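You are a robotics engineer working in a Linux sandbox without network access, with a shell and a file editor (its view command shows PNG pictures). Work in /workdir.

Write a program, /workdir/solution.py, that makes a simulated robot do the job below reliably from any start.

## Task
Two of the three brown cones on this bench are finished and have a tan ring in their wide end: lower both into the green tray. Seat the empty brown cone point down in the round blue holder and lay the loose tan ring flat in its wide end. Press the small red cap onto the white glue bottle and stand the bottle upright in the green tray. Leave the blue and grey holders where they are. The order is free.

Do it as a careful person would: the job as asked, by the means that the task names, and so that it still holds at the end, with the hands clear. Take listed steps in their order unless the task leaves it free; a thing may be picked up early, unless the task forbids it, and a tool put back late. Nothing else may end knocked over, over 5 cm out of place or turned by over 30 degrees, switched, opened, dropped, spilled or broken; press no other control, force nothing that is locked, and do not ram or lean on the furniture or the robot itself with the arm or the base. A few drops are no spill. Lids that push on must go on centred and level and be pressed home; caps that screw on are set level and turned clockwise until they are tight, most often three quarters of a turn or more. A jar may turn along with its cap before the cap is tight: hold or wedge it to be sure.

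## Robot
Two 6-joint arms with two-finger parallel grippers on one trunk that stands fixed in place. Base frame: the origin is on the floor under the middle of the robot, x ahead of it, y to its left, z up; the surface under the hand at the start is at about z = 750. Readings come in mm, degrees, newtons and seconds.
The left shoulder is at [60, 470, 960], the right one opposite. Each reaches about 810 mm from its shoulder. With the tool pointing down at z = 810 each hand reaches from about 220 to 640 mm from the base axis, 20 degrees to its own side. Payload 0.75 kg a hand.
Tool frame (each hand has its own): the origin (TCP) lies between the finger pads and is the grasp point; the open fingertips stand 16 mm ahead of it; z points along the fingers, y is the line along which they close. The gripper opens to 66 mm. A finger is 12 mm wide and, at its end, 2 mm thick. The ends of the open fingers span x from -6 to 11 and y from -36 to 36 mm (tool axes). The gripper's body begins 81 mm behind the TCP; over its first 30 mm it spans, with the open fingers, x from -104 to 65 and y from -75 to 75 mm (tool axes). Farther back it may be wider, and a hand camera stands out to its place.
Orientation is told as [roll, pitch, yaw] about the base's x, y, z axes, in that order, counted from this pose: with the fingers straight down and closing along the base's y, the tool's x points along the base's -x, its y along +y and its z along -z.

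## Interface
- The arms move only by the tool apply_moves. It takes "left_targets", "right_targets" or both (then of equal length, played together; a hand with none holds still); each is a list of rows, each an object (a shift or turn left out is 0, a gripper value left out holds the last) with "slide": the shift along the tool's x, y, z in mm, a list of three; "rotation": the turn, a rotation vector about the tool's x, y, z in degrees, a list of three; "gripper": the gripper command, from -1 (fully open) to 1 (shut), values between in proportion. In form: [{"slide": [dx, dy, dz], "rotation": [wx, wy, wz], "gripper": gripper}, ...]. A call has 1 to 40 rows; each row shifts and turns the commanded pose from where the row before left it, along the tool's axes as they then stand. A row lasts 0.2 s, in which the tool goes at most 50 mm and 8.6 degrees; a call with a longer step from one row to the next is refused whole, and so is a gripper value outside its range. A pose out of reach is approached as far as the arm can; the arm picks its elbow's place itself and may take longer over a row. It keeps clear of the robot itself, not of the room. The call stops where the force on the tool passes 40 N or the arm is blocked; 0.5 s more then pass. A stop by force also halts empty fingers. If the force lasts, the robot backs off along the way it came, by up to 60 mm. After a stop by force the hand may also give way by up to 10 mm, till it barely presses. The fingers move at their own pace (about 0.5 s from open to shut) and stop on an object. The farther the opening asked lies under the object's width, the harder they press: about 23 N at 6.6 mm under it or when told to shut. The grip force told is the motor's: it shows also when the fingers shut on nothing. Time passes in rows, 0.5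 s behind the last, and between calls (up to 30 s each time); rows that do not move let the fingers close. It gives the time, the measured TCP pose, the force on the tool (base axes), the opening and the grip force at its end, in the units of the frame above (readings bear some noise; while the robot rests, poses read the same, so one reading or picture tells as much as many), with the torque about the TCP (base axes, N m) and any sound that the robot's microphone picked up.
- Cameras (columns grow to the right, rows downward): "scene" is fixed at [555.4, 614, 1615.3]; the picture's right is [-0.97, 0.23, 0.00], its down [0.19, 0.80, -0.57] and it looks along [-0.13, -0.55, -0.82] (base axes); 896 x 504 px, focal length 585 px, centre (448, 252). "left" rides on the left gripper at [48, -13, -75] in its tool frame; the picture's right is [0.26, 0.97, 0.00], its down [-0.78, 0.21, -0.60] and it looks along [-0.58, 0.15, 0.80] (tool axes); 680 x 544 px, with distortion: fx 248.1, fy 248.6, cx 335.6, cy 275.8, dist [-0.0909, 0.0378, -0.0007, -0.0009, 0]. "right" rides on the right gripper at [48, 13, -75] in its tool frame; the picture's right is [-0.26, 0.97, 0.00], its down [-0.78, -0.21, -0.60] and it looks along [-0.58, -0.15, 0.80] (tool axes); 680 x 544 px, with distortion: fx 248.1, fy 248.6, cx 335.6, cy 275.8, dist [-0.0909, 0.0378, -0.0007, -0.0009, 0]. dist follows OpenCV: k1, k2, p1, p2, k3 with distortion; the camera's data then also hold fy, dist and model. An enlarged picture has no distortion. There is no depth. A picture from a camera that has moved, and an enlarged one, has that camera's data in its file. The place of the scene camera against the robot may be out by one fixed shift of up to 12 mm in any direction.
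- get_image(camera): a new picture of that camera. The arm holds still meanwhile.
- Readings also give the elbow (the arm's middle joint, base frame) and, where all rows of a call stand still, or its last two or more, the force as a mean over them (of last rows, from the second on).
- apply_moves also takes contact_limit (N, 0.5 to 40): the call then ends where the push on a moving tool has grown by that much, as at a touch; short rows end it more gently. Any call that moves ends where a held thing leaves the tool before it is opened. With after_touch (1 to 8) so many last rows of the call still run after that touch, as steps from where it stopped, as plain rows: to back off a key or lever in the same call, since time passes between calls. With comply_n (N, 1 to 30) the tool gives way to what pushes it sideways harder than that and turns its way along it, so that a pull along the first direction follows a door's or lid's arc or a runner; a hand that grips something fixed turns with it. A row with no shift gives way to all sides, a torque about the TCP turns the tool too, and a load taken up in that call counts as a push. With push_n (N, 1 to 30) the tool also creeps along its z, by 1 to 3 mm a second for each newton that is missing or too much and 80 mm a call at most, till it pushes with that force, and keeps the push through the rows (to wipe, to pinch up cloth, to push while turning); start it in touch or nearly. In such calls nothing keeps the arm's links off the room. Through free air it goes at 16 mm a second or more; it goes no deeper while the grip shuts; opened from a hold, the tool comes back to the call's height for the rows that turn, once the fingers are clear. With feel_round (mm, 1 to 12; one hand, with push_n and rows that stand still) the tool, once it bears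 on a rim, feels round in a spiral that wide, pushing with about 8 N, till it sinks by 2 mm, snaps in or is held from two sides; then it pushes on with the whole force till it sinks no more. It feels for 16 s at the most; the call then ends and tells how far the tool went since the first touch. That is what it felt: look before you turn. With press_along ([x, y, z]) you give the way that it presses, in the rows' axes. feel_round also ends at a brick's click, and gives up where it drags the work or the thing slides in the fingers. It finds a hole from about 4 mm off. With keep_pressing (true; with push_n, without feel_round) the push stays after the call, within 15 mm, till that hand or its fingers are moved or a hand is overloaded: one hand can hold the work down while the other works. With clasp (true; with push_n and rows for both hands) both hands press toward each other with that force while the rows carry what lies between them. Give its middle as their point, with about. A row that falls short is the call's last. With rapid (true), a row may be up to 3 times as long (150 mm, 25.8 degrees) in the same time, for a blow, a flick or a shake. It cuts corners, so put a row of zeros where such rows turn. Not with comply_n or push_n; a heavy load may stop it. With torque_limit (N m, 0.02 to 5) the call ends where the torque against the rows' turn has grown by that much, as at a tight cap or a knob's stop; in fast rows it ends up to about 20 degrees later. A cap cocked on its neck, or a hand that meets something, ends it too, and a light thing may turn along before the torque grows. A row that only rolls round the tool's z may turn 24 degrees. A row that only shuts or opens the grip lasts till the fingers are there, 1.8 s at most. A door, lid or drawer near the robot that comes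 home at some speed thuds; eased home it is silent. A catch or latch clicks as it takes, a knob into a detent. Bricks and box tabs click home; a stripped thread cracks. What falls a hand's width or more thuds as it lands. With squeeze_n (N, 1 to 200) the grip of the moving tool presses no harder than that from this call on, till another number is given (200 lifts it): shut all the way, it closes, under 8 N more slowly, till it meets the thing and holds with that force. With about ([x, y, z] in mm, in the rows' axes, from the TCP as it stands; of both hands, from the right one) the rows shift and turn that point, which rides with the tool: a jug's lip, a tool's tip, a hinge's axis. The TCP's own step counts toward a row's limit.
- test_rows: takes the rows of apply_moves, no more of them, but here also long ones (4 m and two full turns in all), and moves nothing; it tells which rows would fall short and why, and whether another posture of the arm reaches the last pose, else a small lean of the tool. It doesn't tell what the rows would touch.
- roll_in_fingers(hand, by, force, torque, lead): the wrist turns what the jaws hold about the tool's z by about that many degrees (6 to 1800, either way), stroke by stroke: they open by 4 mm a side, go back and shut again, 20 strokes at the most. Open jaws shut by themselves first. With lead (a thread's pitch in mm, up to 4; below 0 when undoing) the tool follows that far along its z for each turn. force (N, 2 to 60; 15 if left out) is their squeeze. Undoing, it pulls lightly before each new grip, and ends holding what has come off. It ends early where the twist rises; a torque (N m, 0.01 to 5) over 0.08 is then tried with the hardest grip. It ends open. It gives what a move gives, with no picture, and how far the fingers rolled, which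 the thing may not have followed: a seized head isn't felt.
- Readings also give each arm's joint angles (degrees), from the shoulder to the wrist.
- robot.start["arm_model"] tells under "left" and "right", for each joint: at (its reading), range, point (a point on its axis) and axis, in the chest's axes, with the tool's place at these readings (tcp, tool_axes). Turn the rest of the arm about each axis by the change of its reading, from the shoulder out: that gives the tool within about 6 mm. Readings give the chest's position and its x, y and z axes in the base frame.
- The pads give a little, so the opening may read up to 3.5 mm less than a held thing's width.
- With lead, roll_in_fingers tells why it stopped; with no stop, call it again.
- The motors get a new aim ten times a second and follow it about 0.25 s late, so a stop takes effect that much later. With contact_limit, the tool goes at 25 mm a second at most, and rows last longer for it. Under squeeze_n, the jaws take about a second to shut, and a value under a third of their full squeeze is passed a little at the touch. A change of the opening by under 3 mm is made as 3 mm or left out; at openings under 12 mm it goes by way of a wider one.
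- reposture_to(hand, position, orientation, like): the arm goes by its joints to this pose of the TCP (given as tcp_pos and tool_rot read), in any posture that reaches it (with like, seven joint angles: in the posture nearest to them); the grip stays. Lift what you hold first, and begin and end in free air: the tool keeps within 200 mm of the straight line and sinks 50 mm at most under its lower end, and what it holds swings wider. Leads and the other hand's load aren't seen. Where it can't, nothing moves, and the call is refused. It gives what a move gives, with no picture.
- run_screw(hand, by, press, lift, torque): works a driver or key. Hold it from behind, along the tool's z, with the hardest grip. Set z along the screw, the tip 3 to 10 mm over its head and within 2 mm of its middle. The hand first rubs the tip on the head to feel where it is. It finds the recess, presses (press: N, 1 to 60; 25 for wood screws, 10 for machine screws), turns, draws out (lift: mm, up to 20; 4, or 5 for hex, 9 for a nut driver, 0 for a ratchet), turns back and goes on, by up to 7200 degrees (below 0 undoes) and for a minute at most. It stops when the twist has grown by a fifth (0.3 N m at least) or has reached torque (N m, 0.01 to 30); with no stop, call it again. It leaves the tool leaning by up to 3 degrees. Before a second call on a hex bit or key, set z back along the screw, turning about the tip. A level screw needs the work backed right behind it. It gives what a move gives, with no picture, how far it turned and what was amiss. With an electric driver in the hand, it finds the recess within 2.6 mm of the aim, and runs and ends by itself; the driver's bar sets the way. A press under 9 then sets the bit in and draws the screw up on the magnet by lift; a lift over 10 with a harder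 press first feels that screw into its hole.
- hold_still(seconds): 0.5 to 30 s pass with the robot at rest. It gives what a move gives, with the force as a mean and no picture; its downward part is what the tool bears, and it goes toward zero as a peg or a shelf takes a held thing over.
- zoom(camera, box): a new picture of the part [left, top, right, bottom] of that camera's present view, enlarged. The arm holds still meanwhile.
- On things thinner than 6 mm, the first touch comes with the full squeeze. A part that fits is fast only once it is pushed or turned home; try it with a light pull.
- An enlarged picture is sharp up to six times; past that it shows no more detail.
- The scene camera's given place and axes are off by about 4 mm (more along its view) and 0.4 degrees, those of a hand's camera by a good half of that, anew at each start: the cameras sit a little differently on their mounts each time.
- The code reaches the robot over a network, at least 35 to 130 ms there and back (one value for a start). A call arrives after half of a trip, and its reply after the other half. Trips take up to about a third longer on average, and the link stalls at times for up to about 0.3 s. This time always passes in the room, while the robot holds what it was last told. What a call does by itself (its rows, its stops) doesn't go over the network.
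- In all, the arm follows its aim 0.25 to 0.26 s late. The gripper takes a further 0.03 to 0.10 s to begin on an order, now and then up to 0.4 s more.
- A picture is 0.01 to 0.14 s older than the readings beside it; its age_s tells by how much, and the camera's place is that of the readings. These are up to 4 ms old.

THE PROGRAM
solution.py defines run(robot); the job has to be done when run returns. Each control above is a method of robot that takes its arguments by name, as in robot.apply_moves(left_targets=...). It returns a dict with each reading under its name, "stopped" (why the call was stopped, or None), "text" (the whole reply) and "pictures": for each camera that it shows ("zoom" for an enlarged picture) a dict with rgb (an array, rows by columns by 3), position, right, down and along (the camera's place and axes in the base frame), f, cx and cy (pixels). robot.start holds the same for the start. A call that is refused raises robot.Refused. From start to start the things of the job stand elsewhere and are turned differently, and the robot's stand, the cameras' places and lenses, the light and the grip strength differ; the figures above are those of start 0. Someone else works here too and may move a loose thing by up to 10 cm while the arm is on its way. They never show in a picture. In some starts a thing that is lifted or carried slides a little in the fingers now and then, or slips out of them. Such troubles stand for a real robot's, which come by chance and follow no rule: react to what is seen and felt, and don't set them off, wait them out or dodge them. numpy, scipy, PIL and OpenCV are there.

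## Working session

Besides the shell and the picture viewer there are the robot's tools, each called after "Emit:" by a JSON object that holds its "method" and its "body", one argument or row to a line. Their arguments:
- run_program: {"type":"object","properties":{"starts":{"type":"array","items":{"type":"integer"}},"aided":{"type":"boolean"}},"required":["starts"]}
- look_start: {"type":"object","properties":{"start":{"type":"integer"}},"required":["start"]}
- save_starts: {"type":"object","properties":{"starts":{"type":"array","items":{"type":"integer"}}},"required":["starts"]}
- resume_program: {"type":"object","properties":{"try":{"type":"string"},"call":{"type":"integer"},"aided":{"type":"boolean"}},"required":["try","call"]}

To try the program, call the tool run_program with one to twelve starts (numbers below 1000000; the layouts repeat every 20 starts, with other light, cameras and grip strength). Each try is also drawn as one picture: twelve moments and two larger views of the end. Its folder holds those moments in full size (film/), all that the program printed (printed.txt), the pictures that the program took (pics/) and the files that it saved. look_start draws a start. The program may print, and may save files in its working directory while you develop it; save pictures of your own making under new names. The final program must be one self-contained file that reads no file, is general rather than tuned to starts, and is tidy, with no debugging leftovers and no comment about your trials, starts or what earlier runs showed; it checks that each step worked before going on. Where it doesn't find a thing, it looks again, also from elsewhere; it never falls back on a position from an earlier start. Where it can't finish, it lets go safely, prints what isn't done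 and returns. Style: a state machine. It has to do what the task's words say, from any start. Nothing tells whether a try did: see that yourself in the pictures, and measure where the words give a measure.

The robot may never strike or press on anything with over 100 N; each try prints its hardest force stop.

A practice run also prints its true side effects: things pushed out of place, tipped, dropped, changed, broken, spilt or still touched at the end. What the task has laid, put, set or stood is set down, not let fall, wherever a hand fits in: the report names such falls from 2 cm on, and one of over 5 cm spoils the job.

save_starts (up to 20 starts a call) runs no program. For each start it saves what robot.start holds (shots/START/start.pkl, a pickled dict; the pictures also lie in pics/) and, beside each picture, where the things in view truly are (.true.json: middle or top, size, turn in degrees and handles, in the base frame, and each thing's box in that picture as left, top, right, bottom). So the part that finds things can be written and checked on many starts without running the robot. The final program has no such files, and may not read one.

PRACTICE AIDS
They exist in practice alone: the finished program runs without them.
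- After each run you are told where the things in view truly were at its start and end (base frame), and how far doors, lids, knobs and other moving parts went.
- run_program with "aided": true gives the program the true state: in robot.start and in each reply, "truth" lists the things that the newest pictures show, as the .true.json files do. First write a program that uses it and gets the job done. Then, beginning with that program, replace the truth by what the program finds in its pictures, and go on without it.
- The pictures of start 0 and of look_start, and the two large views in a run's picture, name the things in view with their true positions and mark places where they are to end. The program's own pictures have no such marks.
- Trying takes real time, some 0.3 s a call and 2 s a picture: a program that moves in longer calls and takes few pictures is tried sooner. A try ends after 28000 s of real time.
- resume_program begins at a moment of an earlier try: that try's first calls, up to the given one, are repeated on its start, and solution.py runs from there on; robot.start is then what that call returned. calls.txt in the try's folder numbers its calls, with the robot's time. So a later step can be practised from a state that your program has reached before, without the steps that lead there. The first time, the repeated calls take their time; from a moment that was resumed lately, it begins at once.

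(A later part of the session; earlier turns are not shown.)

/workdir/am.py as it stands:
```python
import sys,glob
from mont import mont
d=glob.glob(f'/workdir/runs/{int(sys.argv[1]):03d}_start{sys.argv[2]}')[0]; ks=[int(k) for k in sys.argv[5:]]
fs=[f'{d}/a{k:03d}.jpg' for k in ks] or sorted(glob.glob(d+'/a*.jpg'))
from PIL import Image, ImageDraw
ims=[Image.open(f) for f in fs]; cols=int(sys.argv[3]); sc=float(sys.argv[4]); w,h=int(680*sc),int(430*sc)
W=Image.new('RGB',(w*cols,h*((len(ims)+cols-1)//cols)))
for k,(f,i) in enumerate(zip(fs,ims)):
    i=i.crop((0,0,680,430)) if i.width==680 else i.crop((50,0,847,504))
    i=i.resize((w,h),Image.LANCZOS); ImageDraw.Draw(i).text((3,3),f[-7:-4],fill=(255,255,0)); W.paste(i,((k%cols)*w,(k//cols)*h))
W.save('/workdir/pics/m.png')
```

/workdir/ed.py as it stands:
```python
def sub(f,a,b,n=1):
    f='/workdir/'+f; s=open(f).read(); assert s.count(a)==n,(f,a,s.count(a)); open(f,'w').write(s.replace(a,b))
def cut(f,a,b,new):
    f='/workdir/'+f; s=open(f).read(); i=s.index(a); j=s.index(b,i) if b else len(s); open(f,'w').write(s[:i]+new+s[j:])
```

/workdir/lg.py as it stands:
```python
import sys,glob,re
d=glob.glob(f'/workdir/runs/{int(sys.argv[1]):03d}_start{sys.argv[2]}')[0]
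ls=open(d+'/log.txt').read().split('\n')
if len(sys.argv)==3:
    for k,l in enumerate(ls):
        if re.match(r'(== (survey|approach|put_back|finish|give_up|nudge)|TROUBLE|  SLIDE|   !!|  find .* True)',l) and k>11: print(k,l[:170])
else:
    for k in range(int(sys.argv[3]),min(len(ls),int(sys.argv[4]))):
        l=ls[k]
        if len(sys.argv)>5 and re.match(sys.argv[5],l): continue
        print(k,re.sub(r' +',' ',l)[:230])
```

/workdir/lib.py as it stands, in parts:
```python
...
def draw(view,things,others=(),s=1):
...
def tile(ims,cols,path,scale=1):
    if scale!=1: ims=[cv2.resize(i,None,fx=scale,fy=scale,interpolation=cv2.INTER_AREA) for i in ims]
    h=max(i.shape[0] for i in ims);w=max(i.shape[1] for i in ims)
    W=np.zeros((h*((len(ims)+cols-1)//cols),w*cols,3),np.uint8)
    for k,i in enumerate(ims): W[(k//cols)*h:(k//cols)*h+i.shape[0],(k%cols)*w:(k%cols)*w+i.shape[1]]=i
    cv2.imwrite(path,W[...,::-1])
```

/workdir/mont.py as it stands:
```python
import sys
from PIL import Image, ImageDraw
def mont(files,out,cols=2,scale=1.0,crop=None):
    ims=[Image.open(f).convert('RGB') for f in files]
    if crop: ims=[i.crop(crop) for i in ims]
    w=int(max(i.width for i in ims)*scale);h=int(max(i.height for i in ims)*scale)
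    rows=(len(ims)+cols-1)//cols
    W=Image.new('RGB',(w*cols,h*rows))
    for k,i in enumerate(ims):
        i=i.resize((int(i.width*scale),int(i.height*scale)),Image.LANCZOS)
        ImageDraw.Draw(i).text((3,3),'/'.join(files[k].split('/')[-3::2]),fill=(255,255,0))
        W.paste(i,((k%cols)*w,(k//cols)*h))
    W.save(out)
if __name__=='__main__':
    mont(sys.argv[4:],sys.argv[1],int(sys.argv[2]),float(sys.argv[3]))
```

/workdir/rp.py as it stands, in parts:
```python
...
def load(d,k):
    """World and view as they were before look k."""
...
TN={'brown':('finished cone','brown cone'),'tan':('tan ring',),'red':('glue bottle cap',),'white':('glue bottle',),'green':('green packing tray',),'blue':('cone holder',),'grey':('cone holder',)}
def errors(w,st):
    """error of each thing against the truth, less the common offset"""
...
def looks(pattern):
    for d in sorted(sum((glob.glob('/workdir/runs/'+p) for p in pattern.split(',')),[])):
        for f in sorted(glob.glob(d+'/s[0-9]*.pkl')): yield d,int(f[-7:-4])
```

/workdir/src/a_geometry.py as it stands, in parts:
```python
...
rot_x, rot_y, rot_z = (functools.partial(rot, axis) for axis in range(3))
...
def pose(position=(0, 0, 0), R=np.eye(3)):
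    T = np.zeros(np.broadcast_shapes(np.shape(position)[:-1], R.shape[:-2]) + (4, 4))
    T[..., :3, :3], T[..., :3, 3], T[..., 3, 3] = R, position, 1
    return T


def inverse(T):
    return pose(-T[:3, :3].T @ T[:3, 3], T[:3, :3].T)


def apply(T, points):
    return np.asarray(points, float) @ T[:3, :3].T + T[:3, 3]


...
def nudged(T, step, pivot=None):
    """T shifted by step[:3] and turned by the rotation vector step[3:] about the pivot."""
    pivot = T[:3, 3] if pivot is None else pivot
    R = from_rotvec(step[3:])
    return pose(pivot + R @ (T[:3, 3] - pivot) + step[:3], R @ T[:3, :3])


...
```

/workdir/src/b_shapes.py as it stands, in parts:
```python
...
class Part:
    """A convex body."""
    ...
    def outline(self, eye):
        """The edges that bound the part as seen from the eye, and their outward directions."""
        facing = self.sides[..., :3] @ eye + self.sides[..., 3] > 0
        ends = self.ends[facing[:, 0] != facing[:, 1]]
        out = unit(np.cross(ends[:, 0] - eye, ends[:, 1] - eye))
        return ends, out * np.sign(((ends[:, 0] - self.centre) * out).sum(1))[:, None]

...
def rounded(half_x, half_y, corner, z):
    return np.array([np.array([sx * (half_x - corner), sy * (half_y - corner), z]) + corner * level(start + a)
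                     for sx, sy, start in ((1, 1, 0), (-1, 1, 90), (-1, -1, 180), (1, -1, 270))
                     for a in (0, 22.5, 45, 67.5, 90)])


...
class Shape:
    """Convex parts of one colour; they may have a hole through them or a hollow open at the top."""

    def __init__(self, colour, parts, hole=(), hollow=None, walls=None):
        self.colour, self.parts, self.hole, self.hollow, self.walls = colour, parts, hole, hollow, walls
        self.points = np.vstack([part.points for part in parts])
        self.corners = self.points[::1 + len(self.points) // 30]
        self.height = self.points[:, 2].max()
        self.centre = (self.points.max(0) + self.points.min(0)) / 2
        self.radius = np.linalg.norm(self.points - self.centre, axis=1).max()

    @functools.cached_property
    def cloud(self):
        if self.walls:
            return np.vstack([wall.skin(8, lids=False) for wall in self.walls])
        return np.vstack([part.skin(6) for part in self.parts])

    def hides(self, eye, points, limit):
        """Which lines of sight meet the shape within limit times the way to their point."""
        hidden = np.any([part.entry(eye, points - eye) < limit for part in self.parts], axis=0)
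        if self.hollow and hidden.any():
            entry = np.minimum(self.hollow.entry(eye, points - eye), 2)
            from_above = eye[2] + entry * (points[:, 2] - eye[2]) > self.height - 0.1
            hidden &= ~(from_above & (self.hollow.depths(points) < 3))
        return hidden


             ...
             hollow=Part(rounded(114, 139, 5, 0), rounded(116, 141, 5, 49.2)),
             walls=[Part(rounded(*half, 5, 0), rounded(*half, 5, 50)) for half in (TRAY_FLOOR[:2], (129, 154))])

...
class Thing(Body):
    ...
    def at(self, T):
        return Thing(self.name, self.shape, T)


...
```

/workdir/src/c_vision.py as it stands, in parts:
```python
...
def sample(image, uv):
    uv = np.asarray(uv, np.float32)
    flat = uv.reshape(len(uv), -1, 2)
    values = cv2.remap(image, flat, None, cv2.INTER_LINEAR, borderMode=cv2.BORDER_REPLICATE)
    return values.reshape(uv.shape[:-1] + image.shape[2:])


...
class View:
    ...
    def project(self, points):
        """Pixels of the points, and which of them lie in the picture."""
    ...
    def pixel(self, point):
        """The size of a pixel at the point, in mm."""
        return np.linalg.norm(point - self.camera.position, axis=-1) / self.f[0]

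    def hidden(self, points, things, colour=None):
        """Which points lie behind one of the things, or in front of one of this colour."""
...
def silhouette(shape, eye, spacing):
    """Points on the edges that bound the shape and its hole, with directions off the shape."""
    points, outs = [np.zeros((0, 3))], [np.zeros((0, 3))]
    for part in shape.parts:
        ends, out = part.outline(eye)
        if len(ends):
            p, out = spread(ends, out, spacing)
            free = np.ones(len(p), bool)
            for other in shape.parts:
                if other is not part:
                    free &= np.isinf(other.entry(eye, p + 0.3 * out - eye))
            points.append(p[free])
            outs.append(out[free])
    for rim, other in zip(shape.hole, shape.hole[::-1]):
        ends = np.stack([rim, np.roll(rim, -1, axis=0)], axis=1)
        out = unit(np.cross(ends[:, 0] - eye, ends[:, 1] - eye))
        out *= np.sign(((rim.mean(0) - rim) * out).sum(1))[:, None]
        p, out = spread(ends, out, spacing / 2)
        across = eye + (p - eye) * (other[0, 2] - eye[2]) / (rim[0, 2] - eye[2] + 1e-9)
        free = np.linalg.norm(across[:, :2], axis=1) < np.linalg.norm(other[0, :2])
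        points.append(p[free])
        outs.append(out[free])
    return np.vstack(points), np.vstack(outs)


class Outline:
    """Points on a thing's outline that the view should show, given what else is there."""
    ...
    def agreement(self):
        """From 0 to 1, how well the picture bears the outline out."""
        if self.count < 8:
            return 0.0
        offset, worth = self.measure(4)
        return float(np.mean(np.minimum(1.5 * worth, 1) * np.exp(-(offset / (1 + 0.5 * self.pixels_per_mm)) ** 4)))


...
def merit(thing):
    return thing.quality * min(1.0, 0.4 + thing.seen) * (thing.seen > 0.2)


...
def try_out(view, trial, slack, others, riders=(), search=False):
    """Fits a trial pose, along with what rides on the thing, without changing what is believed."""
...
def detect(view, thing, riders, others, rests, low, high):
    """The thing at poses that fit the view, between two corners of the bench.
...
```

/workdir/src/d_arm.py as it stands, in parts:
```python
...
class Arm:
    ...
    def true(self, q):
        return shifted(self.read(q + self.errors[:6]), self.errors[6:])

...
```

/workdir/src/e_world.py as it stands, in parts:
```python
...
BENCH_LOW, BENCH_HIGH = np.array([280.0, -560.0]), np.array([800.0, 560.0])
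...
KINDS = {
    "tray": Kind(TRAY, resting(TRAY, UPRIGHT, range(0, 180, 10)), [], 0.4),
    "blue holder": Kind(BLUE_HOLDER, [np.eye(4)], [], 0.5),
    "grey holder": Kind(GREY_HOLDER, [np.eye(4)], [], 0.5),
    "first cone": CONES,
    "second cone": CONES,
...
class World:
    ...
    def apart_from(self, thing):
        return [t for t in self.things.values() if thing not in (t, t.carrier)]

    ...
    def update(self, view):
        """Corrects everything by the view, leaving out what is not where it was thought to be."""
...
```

```bash
cd /workdir && python lg.py 014 18 1 66 | cut -c1-230;  python lg.py 014 18 222 256 | cut -c1-230
```

```text
1  look 1 scene 0.0s 
2  find tray True 0.5s 0.89 [ 586.1 -101.4 776.7] e[-3 -1 2] t0/0
3  find blue holder True 0.2s 0.69 [370.7 50.9 775. ] e[-3 1 -1] t0/0
4  find grey holder True 0.6s 0.69 [ 413.8 -291.7 775. ] e[-5 -2 -1] t0/0
5  find first cone True 0.3s 0.90 [523. 159.1 798.7] e[-2 2 0] t0/0
6  find second cone True 0.4s 0.90 [ 412.8 -292.4 802.7] e[-6 -2 -1] t0/0
7  find empty cone True 0.5s 0.88 [371. 51.2 802.7] e[-3 1 -1] t0/0
8  find ring True 0.8s 0.90 [413.6 297.2 757.6] e[-2 1 0] t0/0
9  find cap True 0.2s 0.90 [ 394.4 -182.1 766.3] e[-6 -2 -1] t0/0
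10  find bottle True 0.7s 0.84 [ 373.1 -125.9 804. ] e[-5 -1 0] t0/0
11  look 2 left 0.2s tray 0.7 0.38 | blue 0.7 0.91 | grey 0.2 0.98 | ring 0.1 1.00 | bott 0.5 0.45 | empt 1.0 1.00 | seco 0.3 0.97 | firs 0.7 0.93 
12  find tray True 0.4s 0.64 [ 602. -105. 777.] e[13 -5 2] t0/0
13  find blue holder False 0.0s
14  find grey holder False 0.0s
15  find first cone False 0.0s
16  find second cone False 0.0s
17  find empty cone False 0.0s
18  find ring False 0.0s
19  find cap False 0.0s
20  find bottle False 0.9s
21  look 3 right 0.3s tray 0.7 0.59 | blue 0.7 0.90 | grey 0.7 0.83 | cap 1.0 0.95 | bott 1.0 0.64 | seco 0.7 0.91 
22  find tray False 0.4s
23  find ring False 0.0s
24  find cap False 0.0s
25  look 4 scene 0.1s tray 0.1 0.54 | blue 0.6 0.96 | empt 1.0 0.94 | firs 0.1 0.91 
26  find ring False 0.0s
27  look 5 left 0.2s tray 0.3 0.37 | blue 0.8 0.95 | ring 1.0 0.83 | bott 0.3 0.41 | empt 0.7 0.95 | firs 0.4 0.97 
28  find ring False 0.7s
29 == choose None call 14 t 37.1 real 60
30  way first cone right 11.7 [ 76. 32. 102. 92. -37. -65.]
31 == approach first cone call 14 t 37.1 real 61
32  grip 66.0 -> 66.0 0.1
33  look 6 right 0.2s tray 0.7 0.61 e[15 -1 2] t0/0 | blue 0.8 0.90 | ring 1.0 0.73 | empt 0.4 0.64 | firs 0.6 0.61 e[-2 1 -2] t0/0 
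34  errors [-0.6 0.2 -0.3 1.3 -0.3 0.5 -6.4 -0.6 1.2] in tool [ 6.8 2.7 92.4] axis [-82. -2. -57.] doubt 1.1
35  move [308.9 16.2 864.9] calls 21..21 miss 2.1 [-0.6 -1. -1.7 -0. 0.2 -0. ] F [-2.5 -4.3 -1.1]
36  move [338.4 32.5 841.2] calls 22..22 miss 0.6 [ 0.2 -0.2 -0.4 0.2 0.3 -0.1] F [ 1. 1.4 -0.2]
37  look 7 right 0.1s tray 0.3 0.41 e[15 -1 2] t0/0 | blue 0.8 0.92 | ring 1.0 0.75 | firs 0.7 0.73 e[-2 1 -2] t0/0 
38  errors [-0.7 0.3 -0.5 1.2 -0.3 0.4 -6.4 -0.8 -0.2] in tool [ 9.3 0.4 52.2] axis [-82. 0. -57.] doubt 0.8
39  move [362.5 46. 822.2] calls 24..24 miss 0.8 [-0. -0.6 -0.3 0. 0.2 -0.1] F [ 1.5 -2.1 0.5]
40  look 8 right 0.1s tray 0.1 0.01 e[15 0 2] t0/0 | blue 0.7 0.96 | ring 1.0 0.74 | firs 0.6 0.65 e[-2 1 -2] t0/0 
41  errors [-0.7 0.2 -0.6 1.3 -0.1 0.3 -6. -0.5 -1.3] in tool [10.1 0.4 19.8] axis [-82. 0. -58.] doubt 0.7
42 == grip first cone call 25 t 61.0 real 92
43  grip 0 -> 45.5 27.6
44  move [363.1 46.3 882.9] calls 27..27 miss 1.1 [-0.8 -0.3 -0.6 -0. 0.2 -0.1] F [-1.7 -5.7 -1.3]
45 == carry first cone call 27 t 65.2 real 99
46  SLIDE [-9.3 0.4 0.4] [-1.5 4.5 1.5]
47  look 9 right 0.5s tray 0.7 0.66 e[15 0 2] t0/0 | blue 0.5 0.30 | ring 1.0 0.68 | empt 0.3 0.81 | firs 0.6 0.86 e[-4 1 -1] t5/6 
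48  errors [-0.7 0.2 -0.6 1.3 -0.1 0.3 -6.3 -0.8 -1.4] in tool [ 1.7 0.4 20.7] axis [-86. -3. -51.] doubt 1.5
49  way first cone right 4.4 [ 37. 48. 59. 7. 43. -122.]
50 == lower first cone call 31 t 77.5 real 123
51  look 10 right 0.2s tray 0.2 0.53 e[15 0 2] t0/0 | blue 0.7 0.71 | ring 0.3 0.57 | firs 0.7 0.93 e[-3 -2 3] t70/70 
52  errors [-1. -0. -0.9 1.9 0.7 -0.7 -8.1 -1.4 -1.4] in tool [ 2. 0.6 20.2] axis [-86. -2. -52.] doubt 1.9
53  move [571.3 -70.4 858.5] calls 33..33 miss 0.9 [-0.8 0. 0.2 -0.3 -0. 0.4] F [-11.5 -9. -3.4]
54  move [571.3 -70.4 808.5] calls 34..34 miss 1.4 [ 0.8 -0.8 -0.7 -0.1 -0.1 0. ] F [10.1 5.8 -1.5]
55  look 11 right 0.3s tray 0.2 0.75 e[15 0 2] t0/0 | ring 0.3 0.96 | firs 0.7 0.98 e[-2 -3 4] t71/71 
56  errors [-1.1 -0.1 -0.8 1.8 0.9 -0.4 -7.9 -0.7 -1. ] in tool [ 2.1 0.7 20. ] axis [-86. -2. -51.] doubt 1.8
57  move [571.5 -70.4 793.2] calls 36..36 miss 0.8 [ 0.2 0.6 -0.6 -0.1 -0.1 0. ] F [ 9.6 8.2 -2.1]
58 == release first cone call 36 t 84.2 real 139
59  grip 66.0 -> 65.8 0.0
60 == check first cone call 37 t 85.4 real 141
61  move [544.6 -97.9 856.9] calls 38..38 miss 0.8 [ 0.4 -0.4 0.5 -0. -0.3 0.2] F [ 0.5 -0.4 -0.5]
62  find first cone False 0.1s
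63  look 12 right 0.3s tray 0.4 0.45 e[16 0 2] t0/0 | blue 0.9 0.65 | ring 1.0 0.68 | empt 0.3 0.98 | firs 1.0 0.32 e[-2 -1 -1] t71/71 
64  errors [-1.2 -0.1 -0.8 1.8 1. -0.5 -8.3 -0.7 -0.7] in tool [ -0.4 1. 100.3] axis [-86. -3. -51.] doubt 1.1
65  look 13 scene 0.1s tray 0.9 0.42 e[16 -1 2] t0/0 | blue 1.0 0.33 | bott 0.7 0.77 | empt 0.8 0.97 | firs 1.0 0.75 e[-2 0 -1] t71/71 
222 == approach empty cone call 135 t 263.3 real 458
223  grip 66.0 -> 66.0 0.0
224  look 47 left 0.1s tray 0.4 0.74 | blue 0.0 0.00 e[-2 0 -1] t0/0 | firs 0.3 0.78 | empt 1.0 0.92 e[-2 0 0] t0/0 
225  errors [-0.3 -0.4 0.4 -0.1 -2.4 0.1 -4.6 3.4 -2.1] in tool [ 9.7 -0. 93.8] axis [-94. 1. -35.] doubt 1.1
226  move [477.9 163.9 828.9] calls 142..143 miss 0.5 [-0.1 0. 0.5 -0.1 0.2 0.1] F [ 1.5 0.5 -1.4]
227  look 48 left 0.1s tray 0.4 0.74 | blue 0.0 0.00 e[-2 0 -1] t0/0 | firs 0.2 0.83 | empt 1.0 0.92 e[-2 0 0] t0/0 
228  errors [-0.3 -0.4 0.5 -0. -2.4 0.1 -4.9 3.5 -1.8] in tool [12.8 -0. 54. ] axis [-94. -0. -35.] doubt 0.9
229  move [509.3 159.1 817.5] calls 145..145 miss 1.5 [ 0. -1.4 -0.5 0. 0.2 -0.1] F [ 3.6 -5. -4.4]
230  look 49 left 0.1s tray 0.4 0.80 | blue 0.0 0.00 e[-2 0 -1] t0/0 | empt 1.0 0.95 e[-2 0 0] t0/0 
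231  errors [-0.3 -0.5 0.5 -0.1 -2.3 -0.1 -4.5 3.3 -1.6] in tool [12.8 1.4 19.1] axis [-94. -0. -35.] doubt 0.8
232 == grip empty cone call 146 t 284.9 real 488
233  grip 0 -> 50.2 27.7
234  move [509.6 157.7 877.6] calls 148..148 miss 0.6 [ 0.5 -0.2 -0.2 -0.2 0. 0. ] F [ 2.2 -2.9 -1.1]
235 == carry empty cone call 148 t 289.4 real 495
236  look 50 left 0.2s tray 0.4 0.85 | blue 0.0 0.00 e[-2 0 -1] t0/0 | empt 0.8 0.89 e[-2 1 0] t0/0 
237  errors [-0.3 -0.5 0.5 -0. -2.3 -0. -4.5 3.3 -1.6] in tool [12.5 0.6 19.7] axis [-94. -2. -35.] doubt 4.2
238  way empty cone left 0.8 [-48. 23. 125. 18. -36. -11.]
239 == lower empty cone call 150 t 294.8 real 504
240  look 51 left 0.3s tray 0.8 0.53 | blue 0.3 0.92 e[-2 0 -1] t0/0 | grey 1.0 0.75 | seco 0.1 0.64 | firs 0.4 0.86 | empt 0.8 0.67 e[-3 1 -1] t0/1 
241  errors [-0.3 -0.5 0.5 -0.4 -2.2 0.1 -5.6 3.2 -2.5] in tool [12.3 0.6 19.9] axis [-93. -2. -35.] doubt 1.1
242  move [368.5 64.3 887.4] calls 152..152 miss 2.6 [ 0.2 0.1 -2.5 0.1 0.2 0.1] F [-1. 1.8 -4.1]
243  move [368.5 64.3 870.4] calls 153..154 miss 0.9 [0.6 0.3 0.6 0.1 0. 0.2] F [-2. 2.3 -1.9]
244  look 52 left 0.2s tray 0.7 0.53 | blue 0.4 0.93 e[-2 0 -1] t0/0 | grey 1.0 0.67 | firs 0.4 0.93 | empt 0.8 0.67 e[-2 1 -2] t0/1 
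245  errors [-0.3 -0.4 0.4 -0.5 -2.2 0.2 -5.8 3.2 -2.7] in tool [12.3 0.7 19.9] axis [-94. -2. -35.] doubt 1.1
246  move [368.5 64.4 822.4] calls 156..160 miss 4.4 [ 2. -0.7 3.6 -0.7 -0.2 0.2] F [-3.8 3.4 -0.8]
247 == release empty cone call 160 t 310.7 real 534
248  grip 66.0 -> 66.0 0.0
249 == check empty cone call 161 t 312.4 real 537
250  move [335.3 124.8 851.4] calls 162..162 miss 2.7 [-2.2 0.5 -1.3 0.2 0.4 -0.3] F [-6.5 4. -2.8]
251  look 53 left 0.2s tray 0.6 0.71 | blue 0.9 0.75 e[-5 2 -1] t0/0 | grey 1.0 0.64 | firs 0.2 0.43 | empt 0.6 0.81 e[-5 5 -5] t2/1 
252  errors [-0.3 -0.4 0.4 -0.5 -2.3 0.2 -6.6 2.5 -3.9] in tool [12. 3. 91.8] axis [-95. -4. -30.] doubt 2.8
253 == choose empty cone call 163 t 315.4 real 543
254  way ring left 3.4 [-26. 16. 116. 2. 40. -8.]
255 == approach ring call 163 t 315.4 real 543
```

```bash
cd /workdir && python am.py 014 18 3 0.8 2 6 8 12 47 51
```

```text
(no output)
```

View /workdir/pics/m.png

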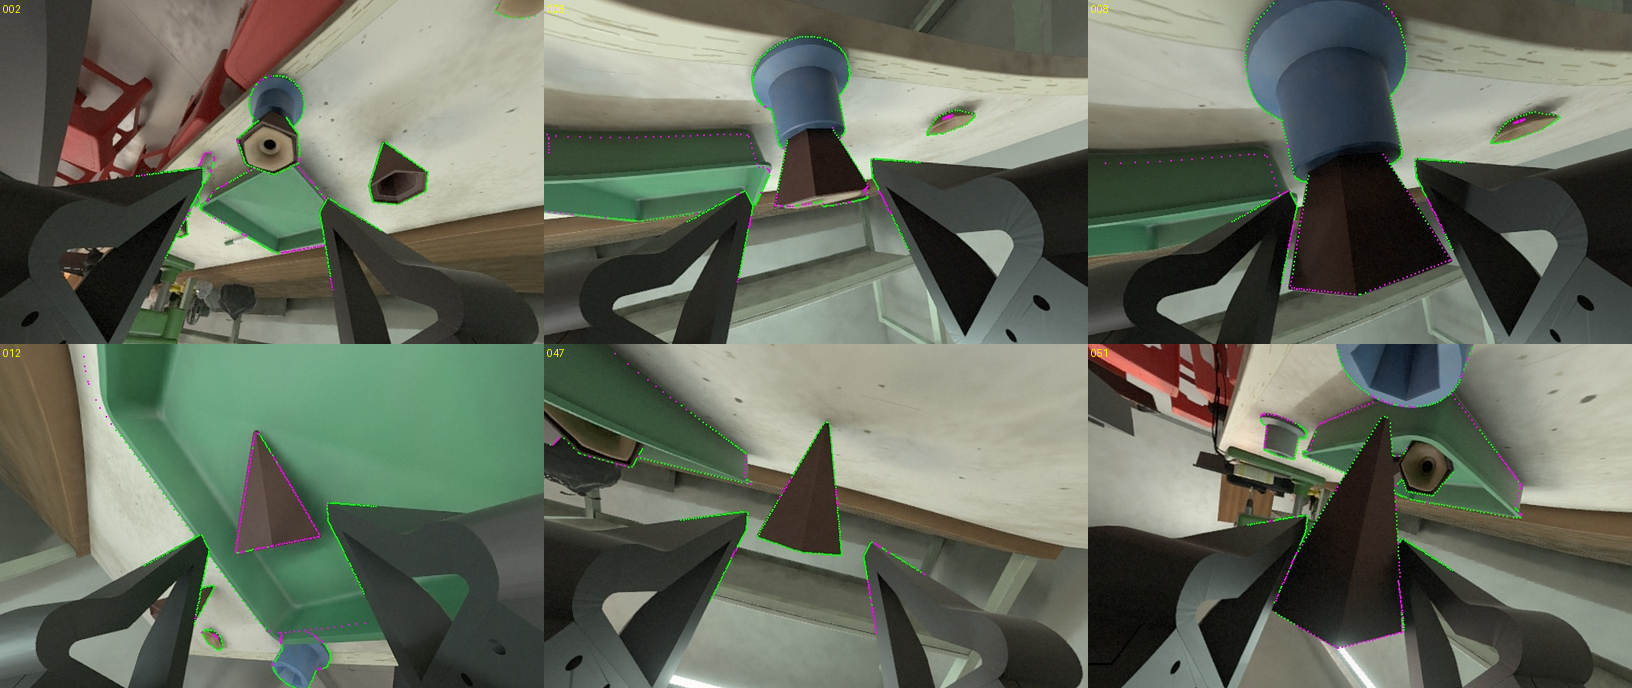

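```bash
cd /workdir && python lg.py 014 19 1 44 'find .* False' | cut -c1-200; cat > t12.py <<'E'
from rp import *
ims=[]
for d,k in [('014_start18',2),('014_start18',3),('014_start19',2),('014_start19',3),('014_start19',5),('014_start19',6)]:
    w,v,st=load('/workdir/runs/'+d,k); w.update(v); t=w.things['tray']
    x=[x for x in st['truth'] if x['name']=='green packing tray' and 'centre' in x]
    e=errors(w,st)
    if x:
        x=x[0]; c=[t.middle-x['centre']-e['tray']]
        t.local=pose([*(np.array(x['centre'])+c[0])[:2],750],rot_z(x['yaw']+90))
    o=Outline(v,t,list(w.things.values())+v.blinds); print(d,k,st['cam'],t.quality,o.agreement(),o.count/o.total,x and x['yaw'])
    ims.append(draw(v,list(w.things.values())))
tile(ims,3,'pics/m.png',0.75)
E
python t12.py
```

```text
1  look 1 scene 0.0s 
2  find tray True 0.3s 0.52 [ 592.3 -113. 774.8] e[-28 -28 0] t0/0
3  find blue holder True 0.1s 0.77 [402.2 62.5 775. ] e[-3 -3 -1] t0/0
4  find grey holder True 0.3s 0.57 [ 446.2 -276.5 775. ] e[-4 -2 -1] t0/0
5  find first cone True 0.3s 0.90 [401. 61.4 802.6] e[-4 -4 -1] t0/0
6  find second cone True 0.3s 0.90 [671.1 116.2 798.7] e[-3 -3 0] t0/0
7  find empty cone True 0.3s 0.84 [ 446. -279.7 802.6] e[-4 -5 -1] t0/0
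8  find ring True 0.6s 0.90 [505.2 221.6 757.6] e[-4 -3 0] t0/0
9  find cap True 0.2s 0.90 [ 394.4 -134. 766.3] e[-6 -4 -1] t0/0
10  find bottle True 0.7s 0.71 [374.7 -62.7 804.1] e[-5 -4 0] t0/0
11  look 2 left 0.4s tray 0.8 0.23 | blue 0.7 1.00 | ring 1.0 0.91 | bott 0.7 0.60 | firs 0.7 0.95 
12  find tray True 0.3s 0.73 [618.5 -96.2 778.4] e[ -2 -11 3] t1/0
13  find blue holder False 0.0s
14  find grey holder False 0.2s
15  find first cone False 0.0s
16  find second cone False 0.3s
17  find empty cone False 0.0s
18  find ring False 0.0s
19  find cap False 0.0s
20  find bottle False 0.6s
21  look 3 right 0.4s tray 0.7 0.53 | blue 0.4 1.00 | grey 0.7 0.83 | cap 1.0 1.00 | bott 0.9 0.38 | seco 0.7 0.89 
22  find tray True 0.5s 0.75 [621.9 -86.6 776.3] e[ 2 -2 1] t0/0
23  find grey holder False 0.2s
24  find second cone False 0.0s
25  find empty cone False 0.0s
26  find cap False 0.0s
27  look 4 scene 0.1s tray 0.9 0.51 | blue 0.5 0.99 | cap 1.0 0.99 | bott 0.7 0.51 | firs 0.5 0.98 | empt 1.0 0.92 
28  find tray False 0.3s
29  find empty cone False 0.0s
30  look 5 right 0.1s tray 0.7 0.99 | ring 1.0 0.73 | empt 0.1 0.71 
31  find empty cone False 0.0s
32  look 6 scene 0.2s tray 0.5 0.28 | blue 0.4 1.00 | ring 1.0 0.81 | empt 1.0 0.89 
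33  find tray True 0.3s 0.49 [ 594.6 -132.8 774.7] e[-25 -48 0] t0/0
34  find empty cone False 0.0s
35  look 7 left 0.1s tray 0.3 0.10 | empt 1.0 0.96 
36  find tray False 0.3s
37  find empty cone False 0.0s
38  look 8 scene 0.1s tray 1.0 0.46 | grey 0.3 0.63 | cap 1.0 1.00 | bott 0.2 0.58 | empt 0.5 0.92 
39  find tray True 0.3s 0.80 [594.2 -62.1 774.9] e[-26 23 0] t0/0
40  look 9 right 0.1s tray 0.4 0.40 
41  find tray False 0.0s
42 == choose None call 21 t 50.3 real 88
43  way first cone right 11.2 [ 72. 36. 100. 75. -35. -45.]
014_start18 2 left 0.390136479266205 0.02811833681637555 0.7931034482758621 -90.0
014_start18 3 right 0.5912266332419798 0.019494762496368945 0.5977011494252874 -90.0
014_start19 2 left 0.23540390381772547 0.03095519075668616 0.7514450867052023 -90.0
014_start19 3 right 0.5279978330561828 0.02320672379381444 0.5517241379310345 -90.0
014_start19 5 right 0.9829772309412171 0.016760222179558727 0.71875 -90.0
014_start19 6 scene 0.276474608291064 0.0021342734757617064 0.47305389221556887 -90.0
```

View /workdir/pics/m.png

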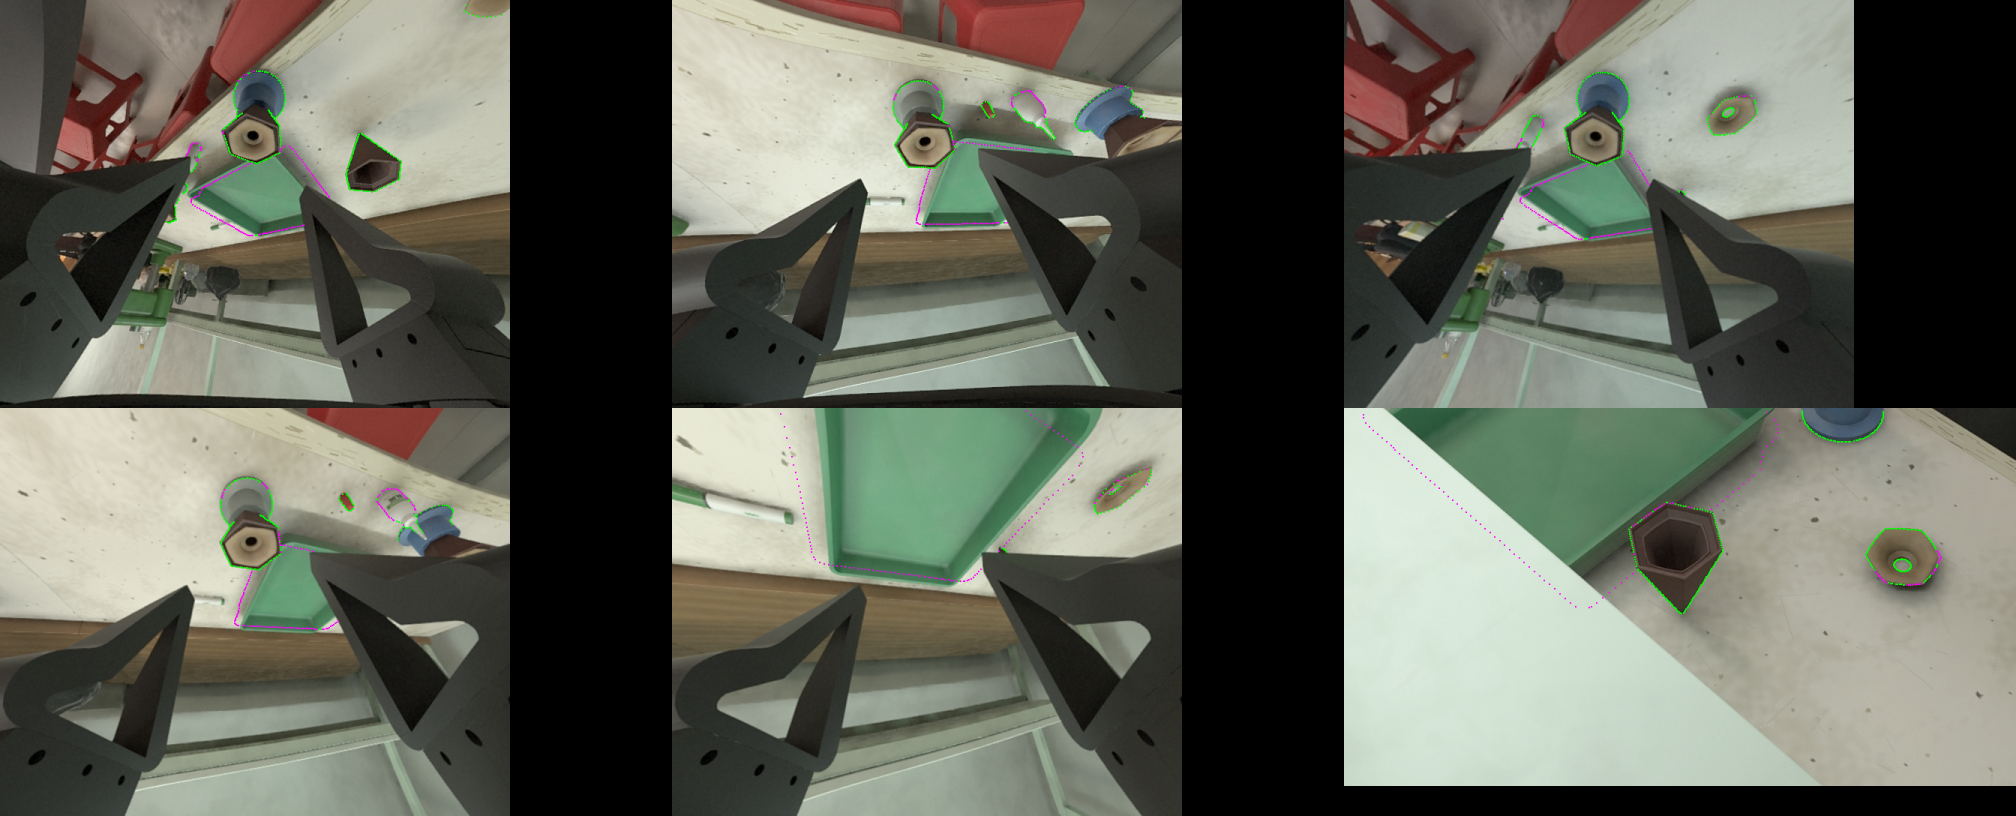

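```bash
cd /workdir && cat > t12.py <<'E'
from rp import *
ims=[]
for d,k in [('014_start18',2),('014_start18',3),('014_start19',2),('014_start19',3),('014_start18',6),('014_start18',47)]:
    w,v,st=load('/workdir/runs/'+d,k); t=w.things.pop('tray'); w.update(v); w.things['tray']=t
    x=[x for x in st['truth'] if x['name']=='green packing tray' and 'centre' in x]
    e=errors(w,st)
    x=x[0]; c=[t.middle-x['centre']-e['tray']]
    t.local=pose([*(np.array(x['centre'])+c[0])[:2],750],rot_z(x['yaw']))
    o=Outline(v,t,list(w.things.values())+v.blinds); print(d,k,st['cam'],o.agreement(),o.count/o.total,x and x['yaw'])
    im=draw(v,[t],list(w.things.values()),s=2); uv=o.uv*2; lo=np.maximum(uv.min(0)-20,0).astype(int); hi=(uv.max(0)+20).astype(int)
    im=im[lo[1]:hi[1],lo[0]:hi[0]]; s=min(640/im.shape[1],480/im.shape[0]); ims.append(cv2.resize(im,None,fx=s,fy=s))
tile(ims,3,'pics/m.png')
E
python t12.py
```

```text
014_start18 2 left 0.4344193573968118 0.6820809248554913 -90.0
014_start18 3 right 0.3075763532537126 0.6802325581395349 -90.0
014_start19 2 left 0.5709314229056539 0.7630057803468208 -90.0
014_start19 3 right 0.42997487881198937 0.7093023255813954 -90.0
014_start18 6 right 0.6685869983091732 0.6994219653179191 -90.0
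014_start18 47 left 0.8646427731021092 0.4438202247191011 -90.0
```

View /workdir/pics/m.png

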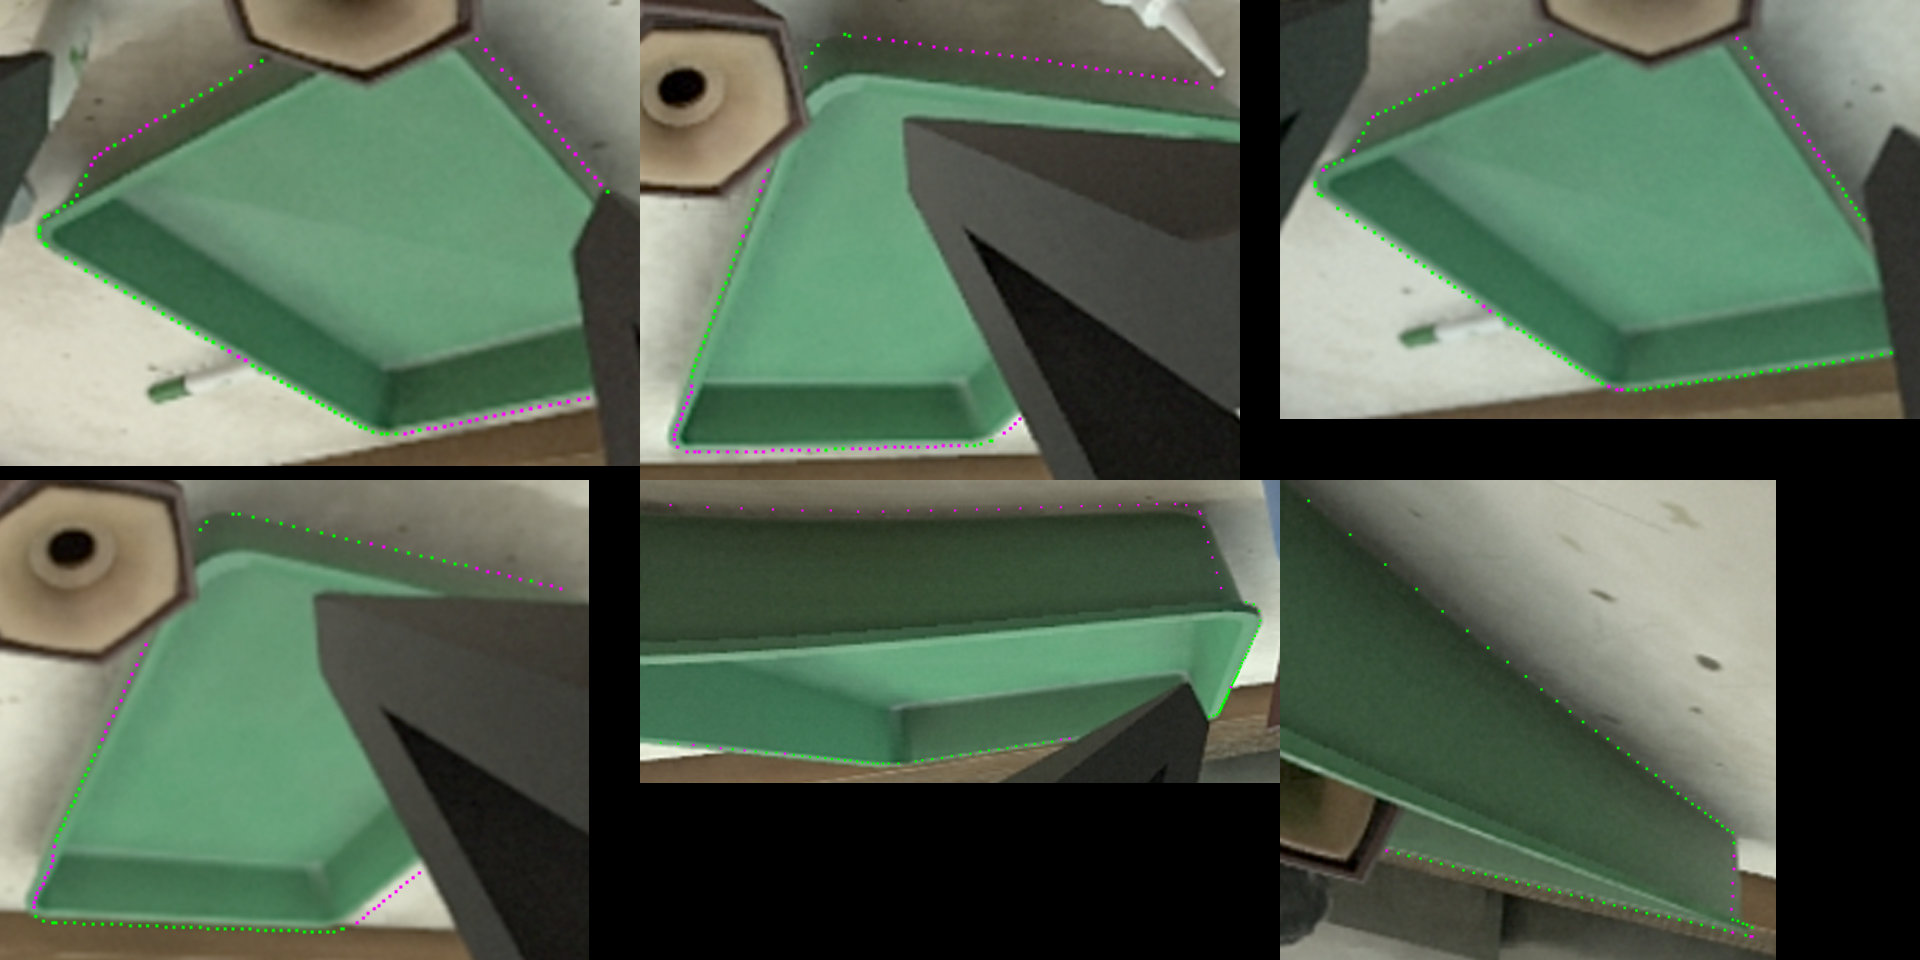

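```bash
cd /workdir && cat > t13.py <<'E'
from rp import *
import os
# tray: quality at truth, fit from perturbed starts, and free detection
if not os.path.exists('TR.pkl'):
    out=[]
    for d,k in looks('013*,014*'):
        if k==1 or (k>8 and k%5): continue
        w,v,st=load(d,k)
        x=[x for x in st['truth'] or [] if x['name']=='green packing tray' and 'centre' in x]
        if not x or 'tray' not in w.things: continue
        t=w.things.pop('tray'); w.update(v); e=[t2.middle for t2 in w.things.values()]
        c=[]
        for n,t2 in w.things.items():
            cc=[y for y in st['truth'] if y['name'] in TN[t2.shape.colour] and 'centre' in y]
            if cc and t2.carrier is None:
                y=min(cc,key=lambda y:np.linalg.norm(t2.middle-y['centre'])); c.append(t2.middle-y['centre'])
        if len(c)<2: continue
        T=pose([*(np.array(x[0]['centre'])+np.median(c,0))[:2],750],rot_z(x[0]['yaw']))
        out.append((d,k,T,{n:t.local for n,t in w.things.items()},w.scene.local,{h:(a.errors,a.camera.local) for h,a in w.arms.items()}))
    pickle.dump(out,open('TR.pkl','wb'))
R=[];rng=np.random.default_rng(0)
for d,k,T,loc,sc,arms in pickle.load(open('TR.pkl','rb')):
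    w,v,st=load(d,k); w.scene.local=sc
    for n,l in loc.items(): w.things[n].local=l
    for h,a in w.arms.items(): a.errors,a.camera.local=arms[h]; a.T=a.true(a.q)
    t=w.things['tray']; t.local=T; others=w.apart_from(t)
    tr=try_out(v,t.at(T),[2,2,1,.3,.3,.5],others)
    if tr.seen<0.4: continue
    p=try_out(v,t.at(nudged(T,np.r_[rng.normal(0,6,2),0,0,0,rng.normal(0,2)])),[10,10,1,.3,.3,4],others,search=True)
    det=(np.nan,np.nan)
    if k<=4:
        c=list(detect(v,t,[],others,KINDS['tray'].usual,BENCH_LOW,BENCH_HIGH))
        b=max(c,key=merit,default=None); det=(merit(b),np.linalg.norm((b.position-T[:3,3])[:2])) if b else (0,999)
    R.append((tr.quality,np.linalg.norm((p.position-T[:3,3])[:2]),*det,d[-11:],k,st['cam']))
for cam in ('scene','hand'):
    r=[x for x in R if (x[6]=='scene')==(cam=='scene')]; A=np.array([x[:4] for x in r],float)
    print(cam,len(r),'q',np.percentile(A[:,0],[2,10,25,50,75]),'err',np.percentile(A[:,1],[50,75,90,98]),'det err',np.nanpercentile(A[:,3],[50,75,90,100]))
    print('  worst q',[(round(x[0],2),x[4],x[5]) for x in sorted(r)[:5]]); print('  bad det',[(round(x[2],2),round(x[3]),x[4],x[5]) for x in r if x[3]>10])
E
timeout 580 python t13.py
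```

```text
scene 21 q [0.36 0.53 0.63 0.86 0.93] err [1.01 1.48 3.03 5.9 ] det err [1.12 3.41 6.65 8.81]
  worst q [(0.28, '014_start19', 6), (0.48, '014_start19', 70), (0.53, '014_start19', 25), (0.55, '014_start19', 4), (0.57, '/014_start5', 6)]
  bad det []
hand 147 q [0.51 0.63 0.71 0.79 0.87] err [ 3.99  5.17  7.84 11.91] det err [ 4.92  7.54 16.75 32.17]
  worst q [(0.4, '014_start10', 2), (0.46, '/013_start0', 5), (0.49, '014_start17', 25), (0.51, '/013_start3', 3), (0.51, '014_start18', 2)]
  bad det [(0.91, 13, '/013_start7', 4), (0.79, 23, '014_start10', 4), (0.71, 32, '014_start11', 4), (0.71, 12, '014_start14', 3), (0.79, 26, '014_start17', 4), (0.7, 18, '014_start18', 3), (0.76, 24, '/014_start9', 4)]
```

```bash
cd /workdir && cat > e1.py <<'E'
from ed import *
sub('src/b_shapes.py','''    """Convex parts of one colour; they may have a hole through them or a hollow open at the top."""

    def __init__(self, colour, parts, hole=(), hollow=None, walls=None):
        self.colour, self.parts, self.hole, self.hollow, self.walls = colour, parts, hole, hollow, walls
''','''    """Convex parts of one colour; they may have a hole through them or a hollow open at the top.

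    If there is a rim, it alone gives the outline; if there are walls, they alone are in the way.
    """

    def __init__(self, colour, parts, hole=(), hollow=None, rim=None, walls=None):
        self.colour, self.parts, self.hole, self.hollow, self.walls = colour, parts, hole, hollow, walls
        self.outlined = [rim] if rim else parts
''')
sub('src/b_shapes.py','''             walls=[Part(''','''             rim=Part(rounded(129.8, 154.8, 20, 49.2), rounded(129.8, 154.8, 20, 48.7)),
             walls=[Part(''')
sub('src/c_vision.py','''    for part in shape.parts:
        ends, out = part.outline(eye)''','''    for part in shape.outlined:
        ends, out = part.outline(eye)''')
sub('src/c_vision.py','for other in shape.parts:','for other in shape.outlined:')
E
python e1.py; cat > t14.py <<'E'
from rp import *
I=[];O=[]
for d,k,T,loc,sc,arms in pickle.load(open('TR.pkl','rb'))[::2]:
    w,v,st=load(d,k); w.scene.local=sc
    for n,l in loc.items(): w.things[n].local=l
    for h,a in w.arms.items(): a.errors,a.camera.local=arms[h]; a.T=a.true(a.q)
    t=w.things['tray']; t.local=T; others=w.apart_from(t)+v.blinds
    F=np.stack(v.features,-1)
    eye=apply(inverse(T),v.camera.position)
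    def get(P):
        P=apply(T,P); uv,ins=v.project(P); ins&=~v.hidden(P,others)
        return sample(F,uv[ins]) if ins.sum()>0 else np.zeros((0,3))
    s=np.linspace(-90,90,12)
    for ax,half in ((0,129.8),(1,154.8)):
        for sg in (1,-1):
            P=np.zeros((12,3)); P[:,1-ax]=s; P[:,ax]=sg*(half-6); P[:,2]=49.2; a=get(P)
            if len(a)>3 and v.pixel(apply(T,P[6]))<1.2: I.append(np.median(a,0))
            if sg*eye[ax]>half+80:
                P[:,ax]=sg*(half-12); P[:,2]=25; a=get(P)
                if len(a)>3: O.append(np.median(a,0))
print('rim',len(I));print(np.percentile(I,[1,5,25,50,75,95,99],axis=0).T);print('wall',len(O));print(np.percentile(O,[1,5,25,50,75,95,99],axis=0).T)
E
timeout 500 python t14.py
```

```text
rim 124
[[-0.78 -0.65 -0.6  -0.55 -0.5  -0.43 -0.4 ]
 [-0.3  -0.28 -0.25 -0.23 -0.21 -0.19 -0.17]
 [-0.76 -0.65 -0.49 -0.39 -0.29 -0.17 -0.07]]
wall 108
[[-0.6  -0.53 -0.49 -0.44 -0.37 -0.29 -0.19]
 [-0.42 -0.39 -0.31 -0.27 -0.24 -0.21 -0.17]
 [-1.58 -1.45 -1.12 -1.01 -0.81 -0.29 -0.16]]
```

```bash
cd /workdir && for v in "-0.6, 0.1, 0.45" "-0.45, 0.1, 0.5"; do ( sed "s/^from rp import \*/from rp import *\nCOLOURS['green']=COLOURS['green'][:2]+(($v),)/" t13.py > "t13_${v:1:4}.py"; timeout 560 python "t13_${v:1:4}.py" > "o_${v:1:4}.txt" 2>&1 ) & done; wait; tail -n 8 o_0*.txt | cut -c1-330
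```

```text
==> o_0.45.txt <==
scene 21 q [0.51 0.64 0.83 0.95 0.96] err [0.84 1.04 1.4  2.95] det err [ 1.28 12.35 31.98 45.07]
  worst q [(0.42, '014_start19', 6), (0.64, '014_start19', 25), (0.64, '014_start19', 70), (0.66, '014_start19', 4), (0.7, '014_start19', 8)]
  bad det [(0.72, 45, '014_start19', 4)]
hand 153 q [0.61 0.78 0.86 0.91 0.94] err [ 2.13  4.03  6.07 12.63] det err [ 2.56  4.41 15.7  31.06]
  worst q [(0.21, '014_start14', 15), (0.32, '014_start12', 45), (0.52, '/014_start5', 15), (0.61, '014_start13', 35), (0.66, '/014_start5', 3)]
  bad det [(0.96, 19, '/013_start7', 4), (0.92, 25, '014_start10', 4), (0.65, 30, '014_start11', 4), (0.86, 25, '014_start17', 4), (0.53, 31, '014_start18', 3)]

==> o_0.6,.txt <==
scene 21 q [0.51 0.64 0.72 0.92 0.94] err [ 0.93  1.29  1.96 12.98] det err [ 1.02 12.09 31.87 45.05]
  worst q [(0.42, '014_start19', 6), (0.64, '014_start19', 25), (0.64, '014_start19', 70), (0.66, '014_start19', 4), (0.7, '014_start19', 8)]
  bad det [(0.72, 45, '014_start19', 4)]
hand 154 q [0.59 0.72 0.82 0.89 0.92] err [ 2.33  4.78  8.14 12.98] det err [ 2.6   5.18  7.45 85.6 ]
  worst q [(0.2, '014_start14', 15), (0.32, '014_start12', 45), (0.51, '/014_start5', 15), (0.59, '/014_start5', 3), (0.59, '014_start13', 35)]
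  bad det [(0.96, 19, '/013_start7', 4), (0.55, 86, '014_start11', 4), (0.75, 28, '014_start17', 4), (0.75, 39, '/014_start5', 3)]
```

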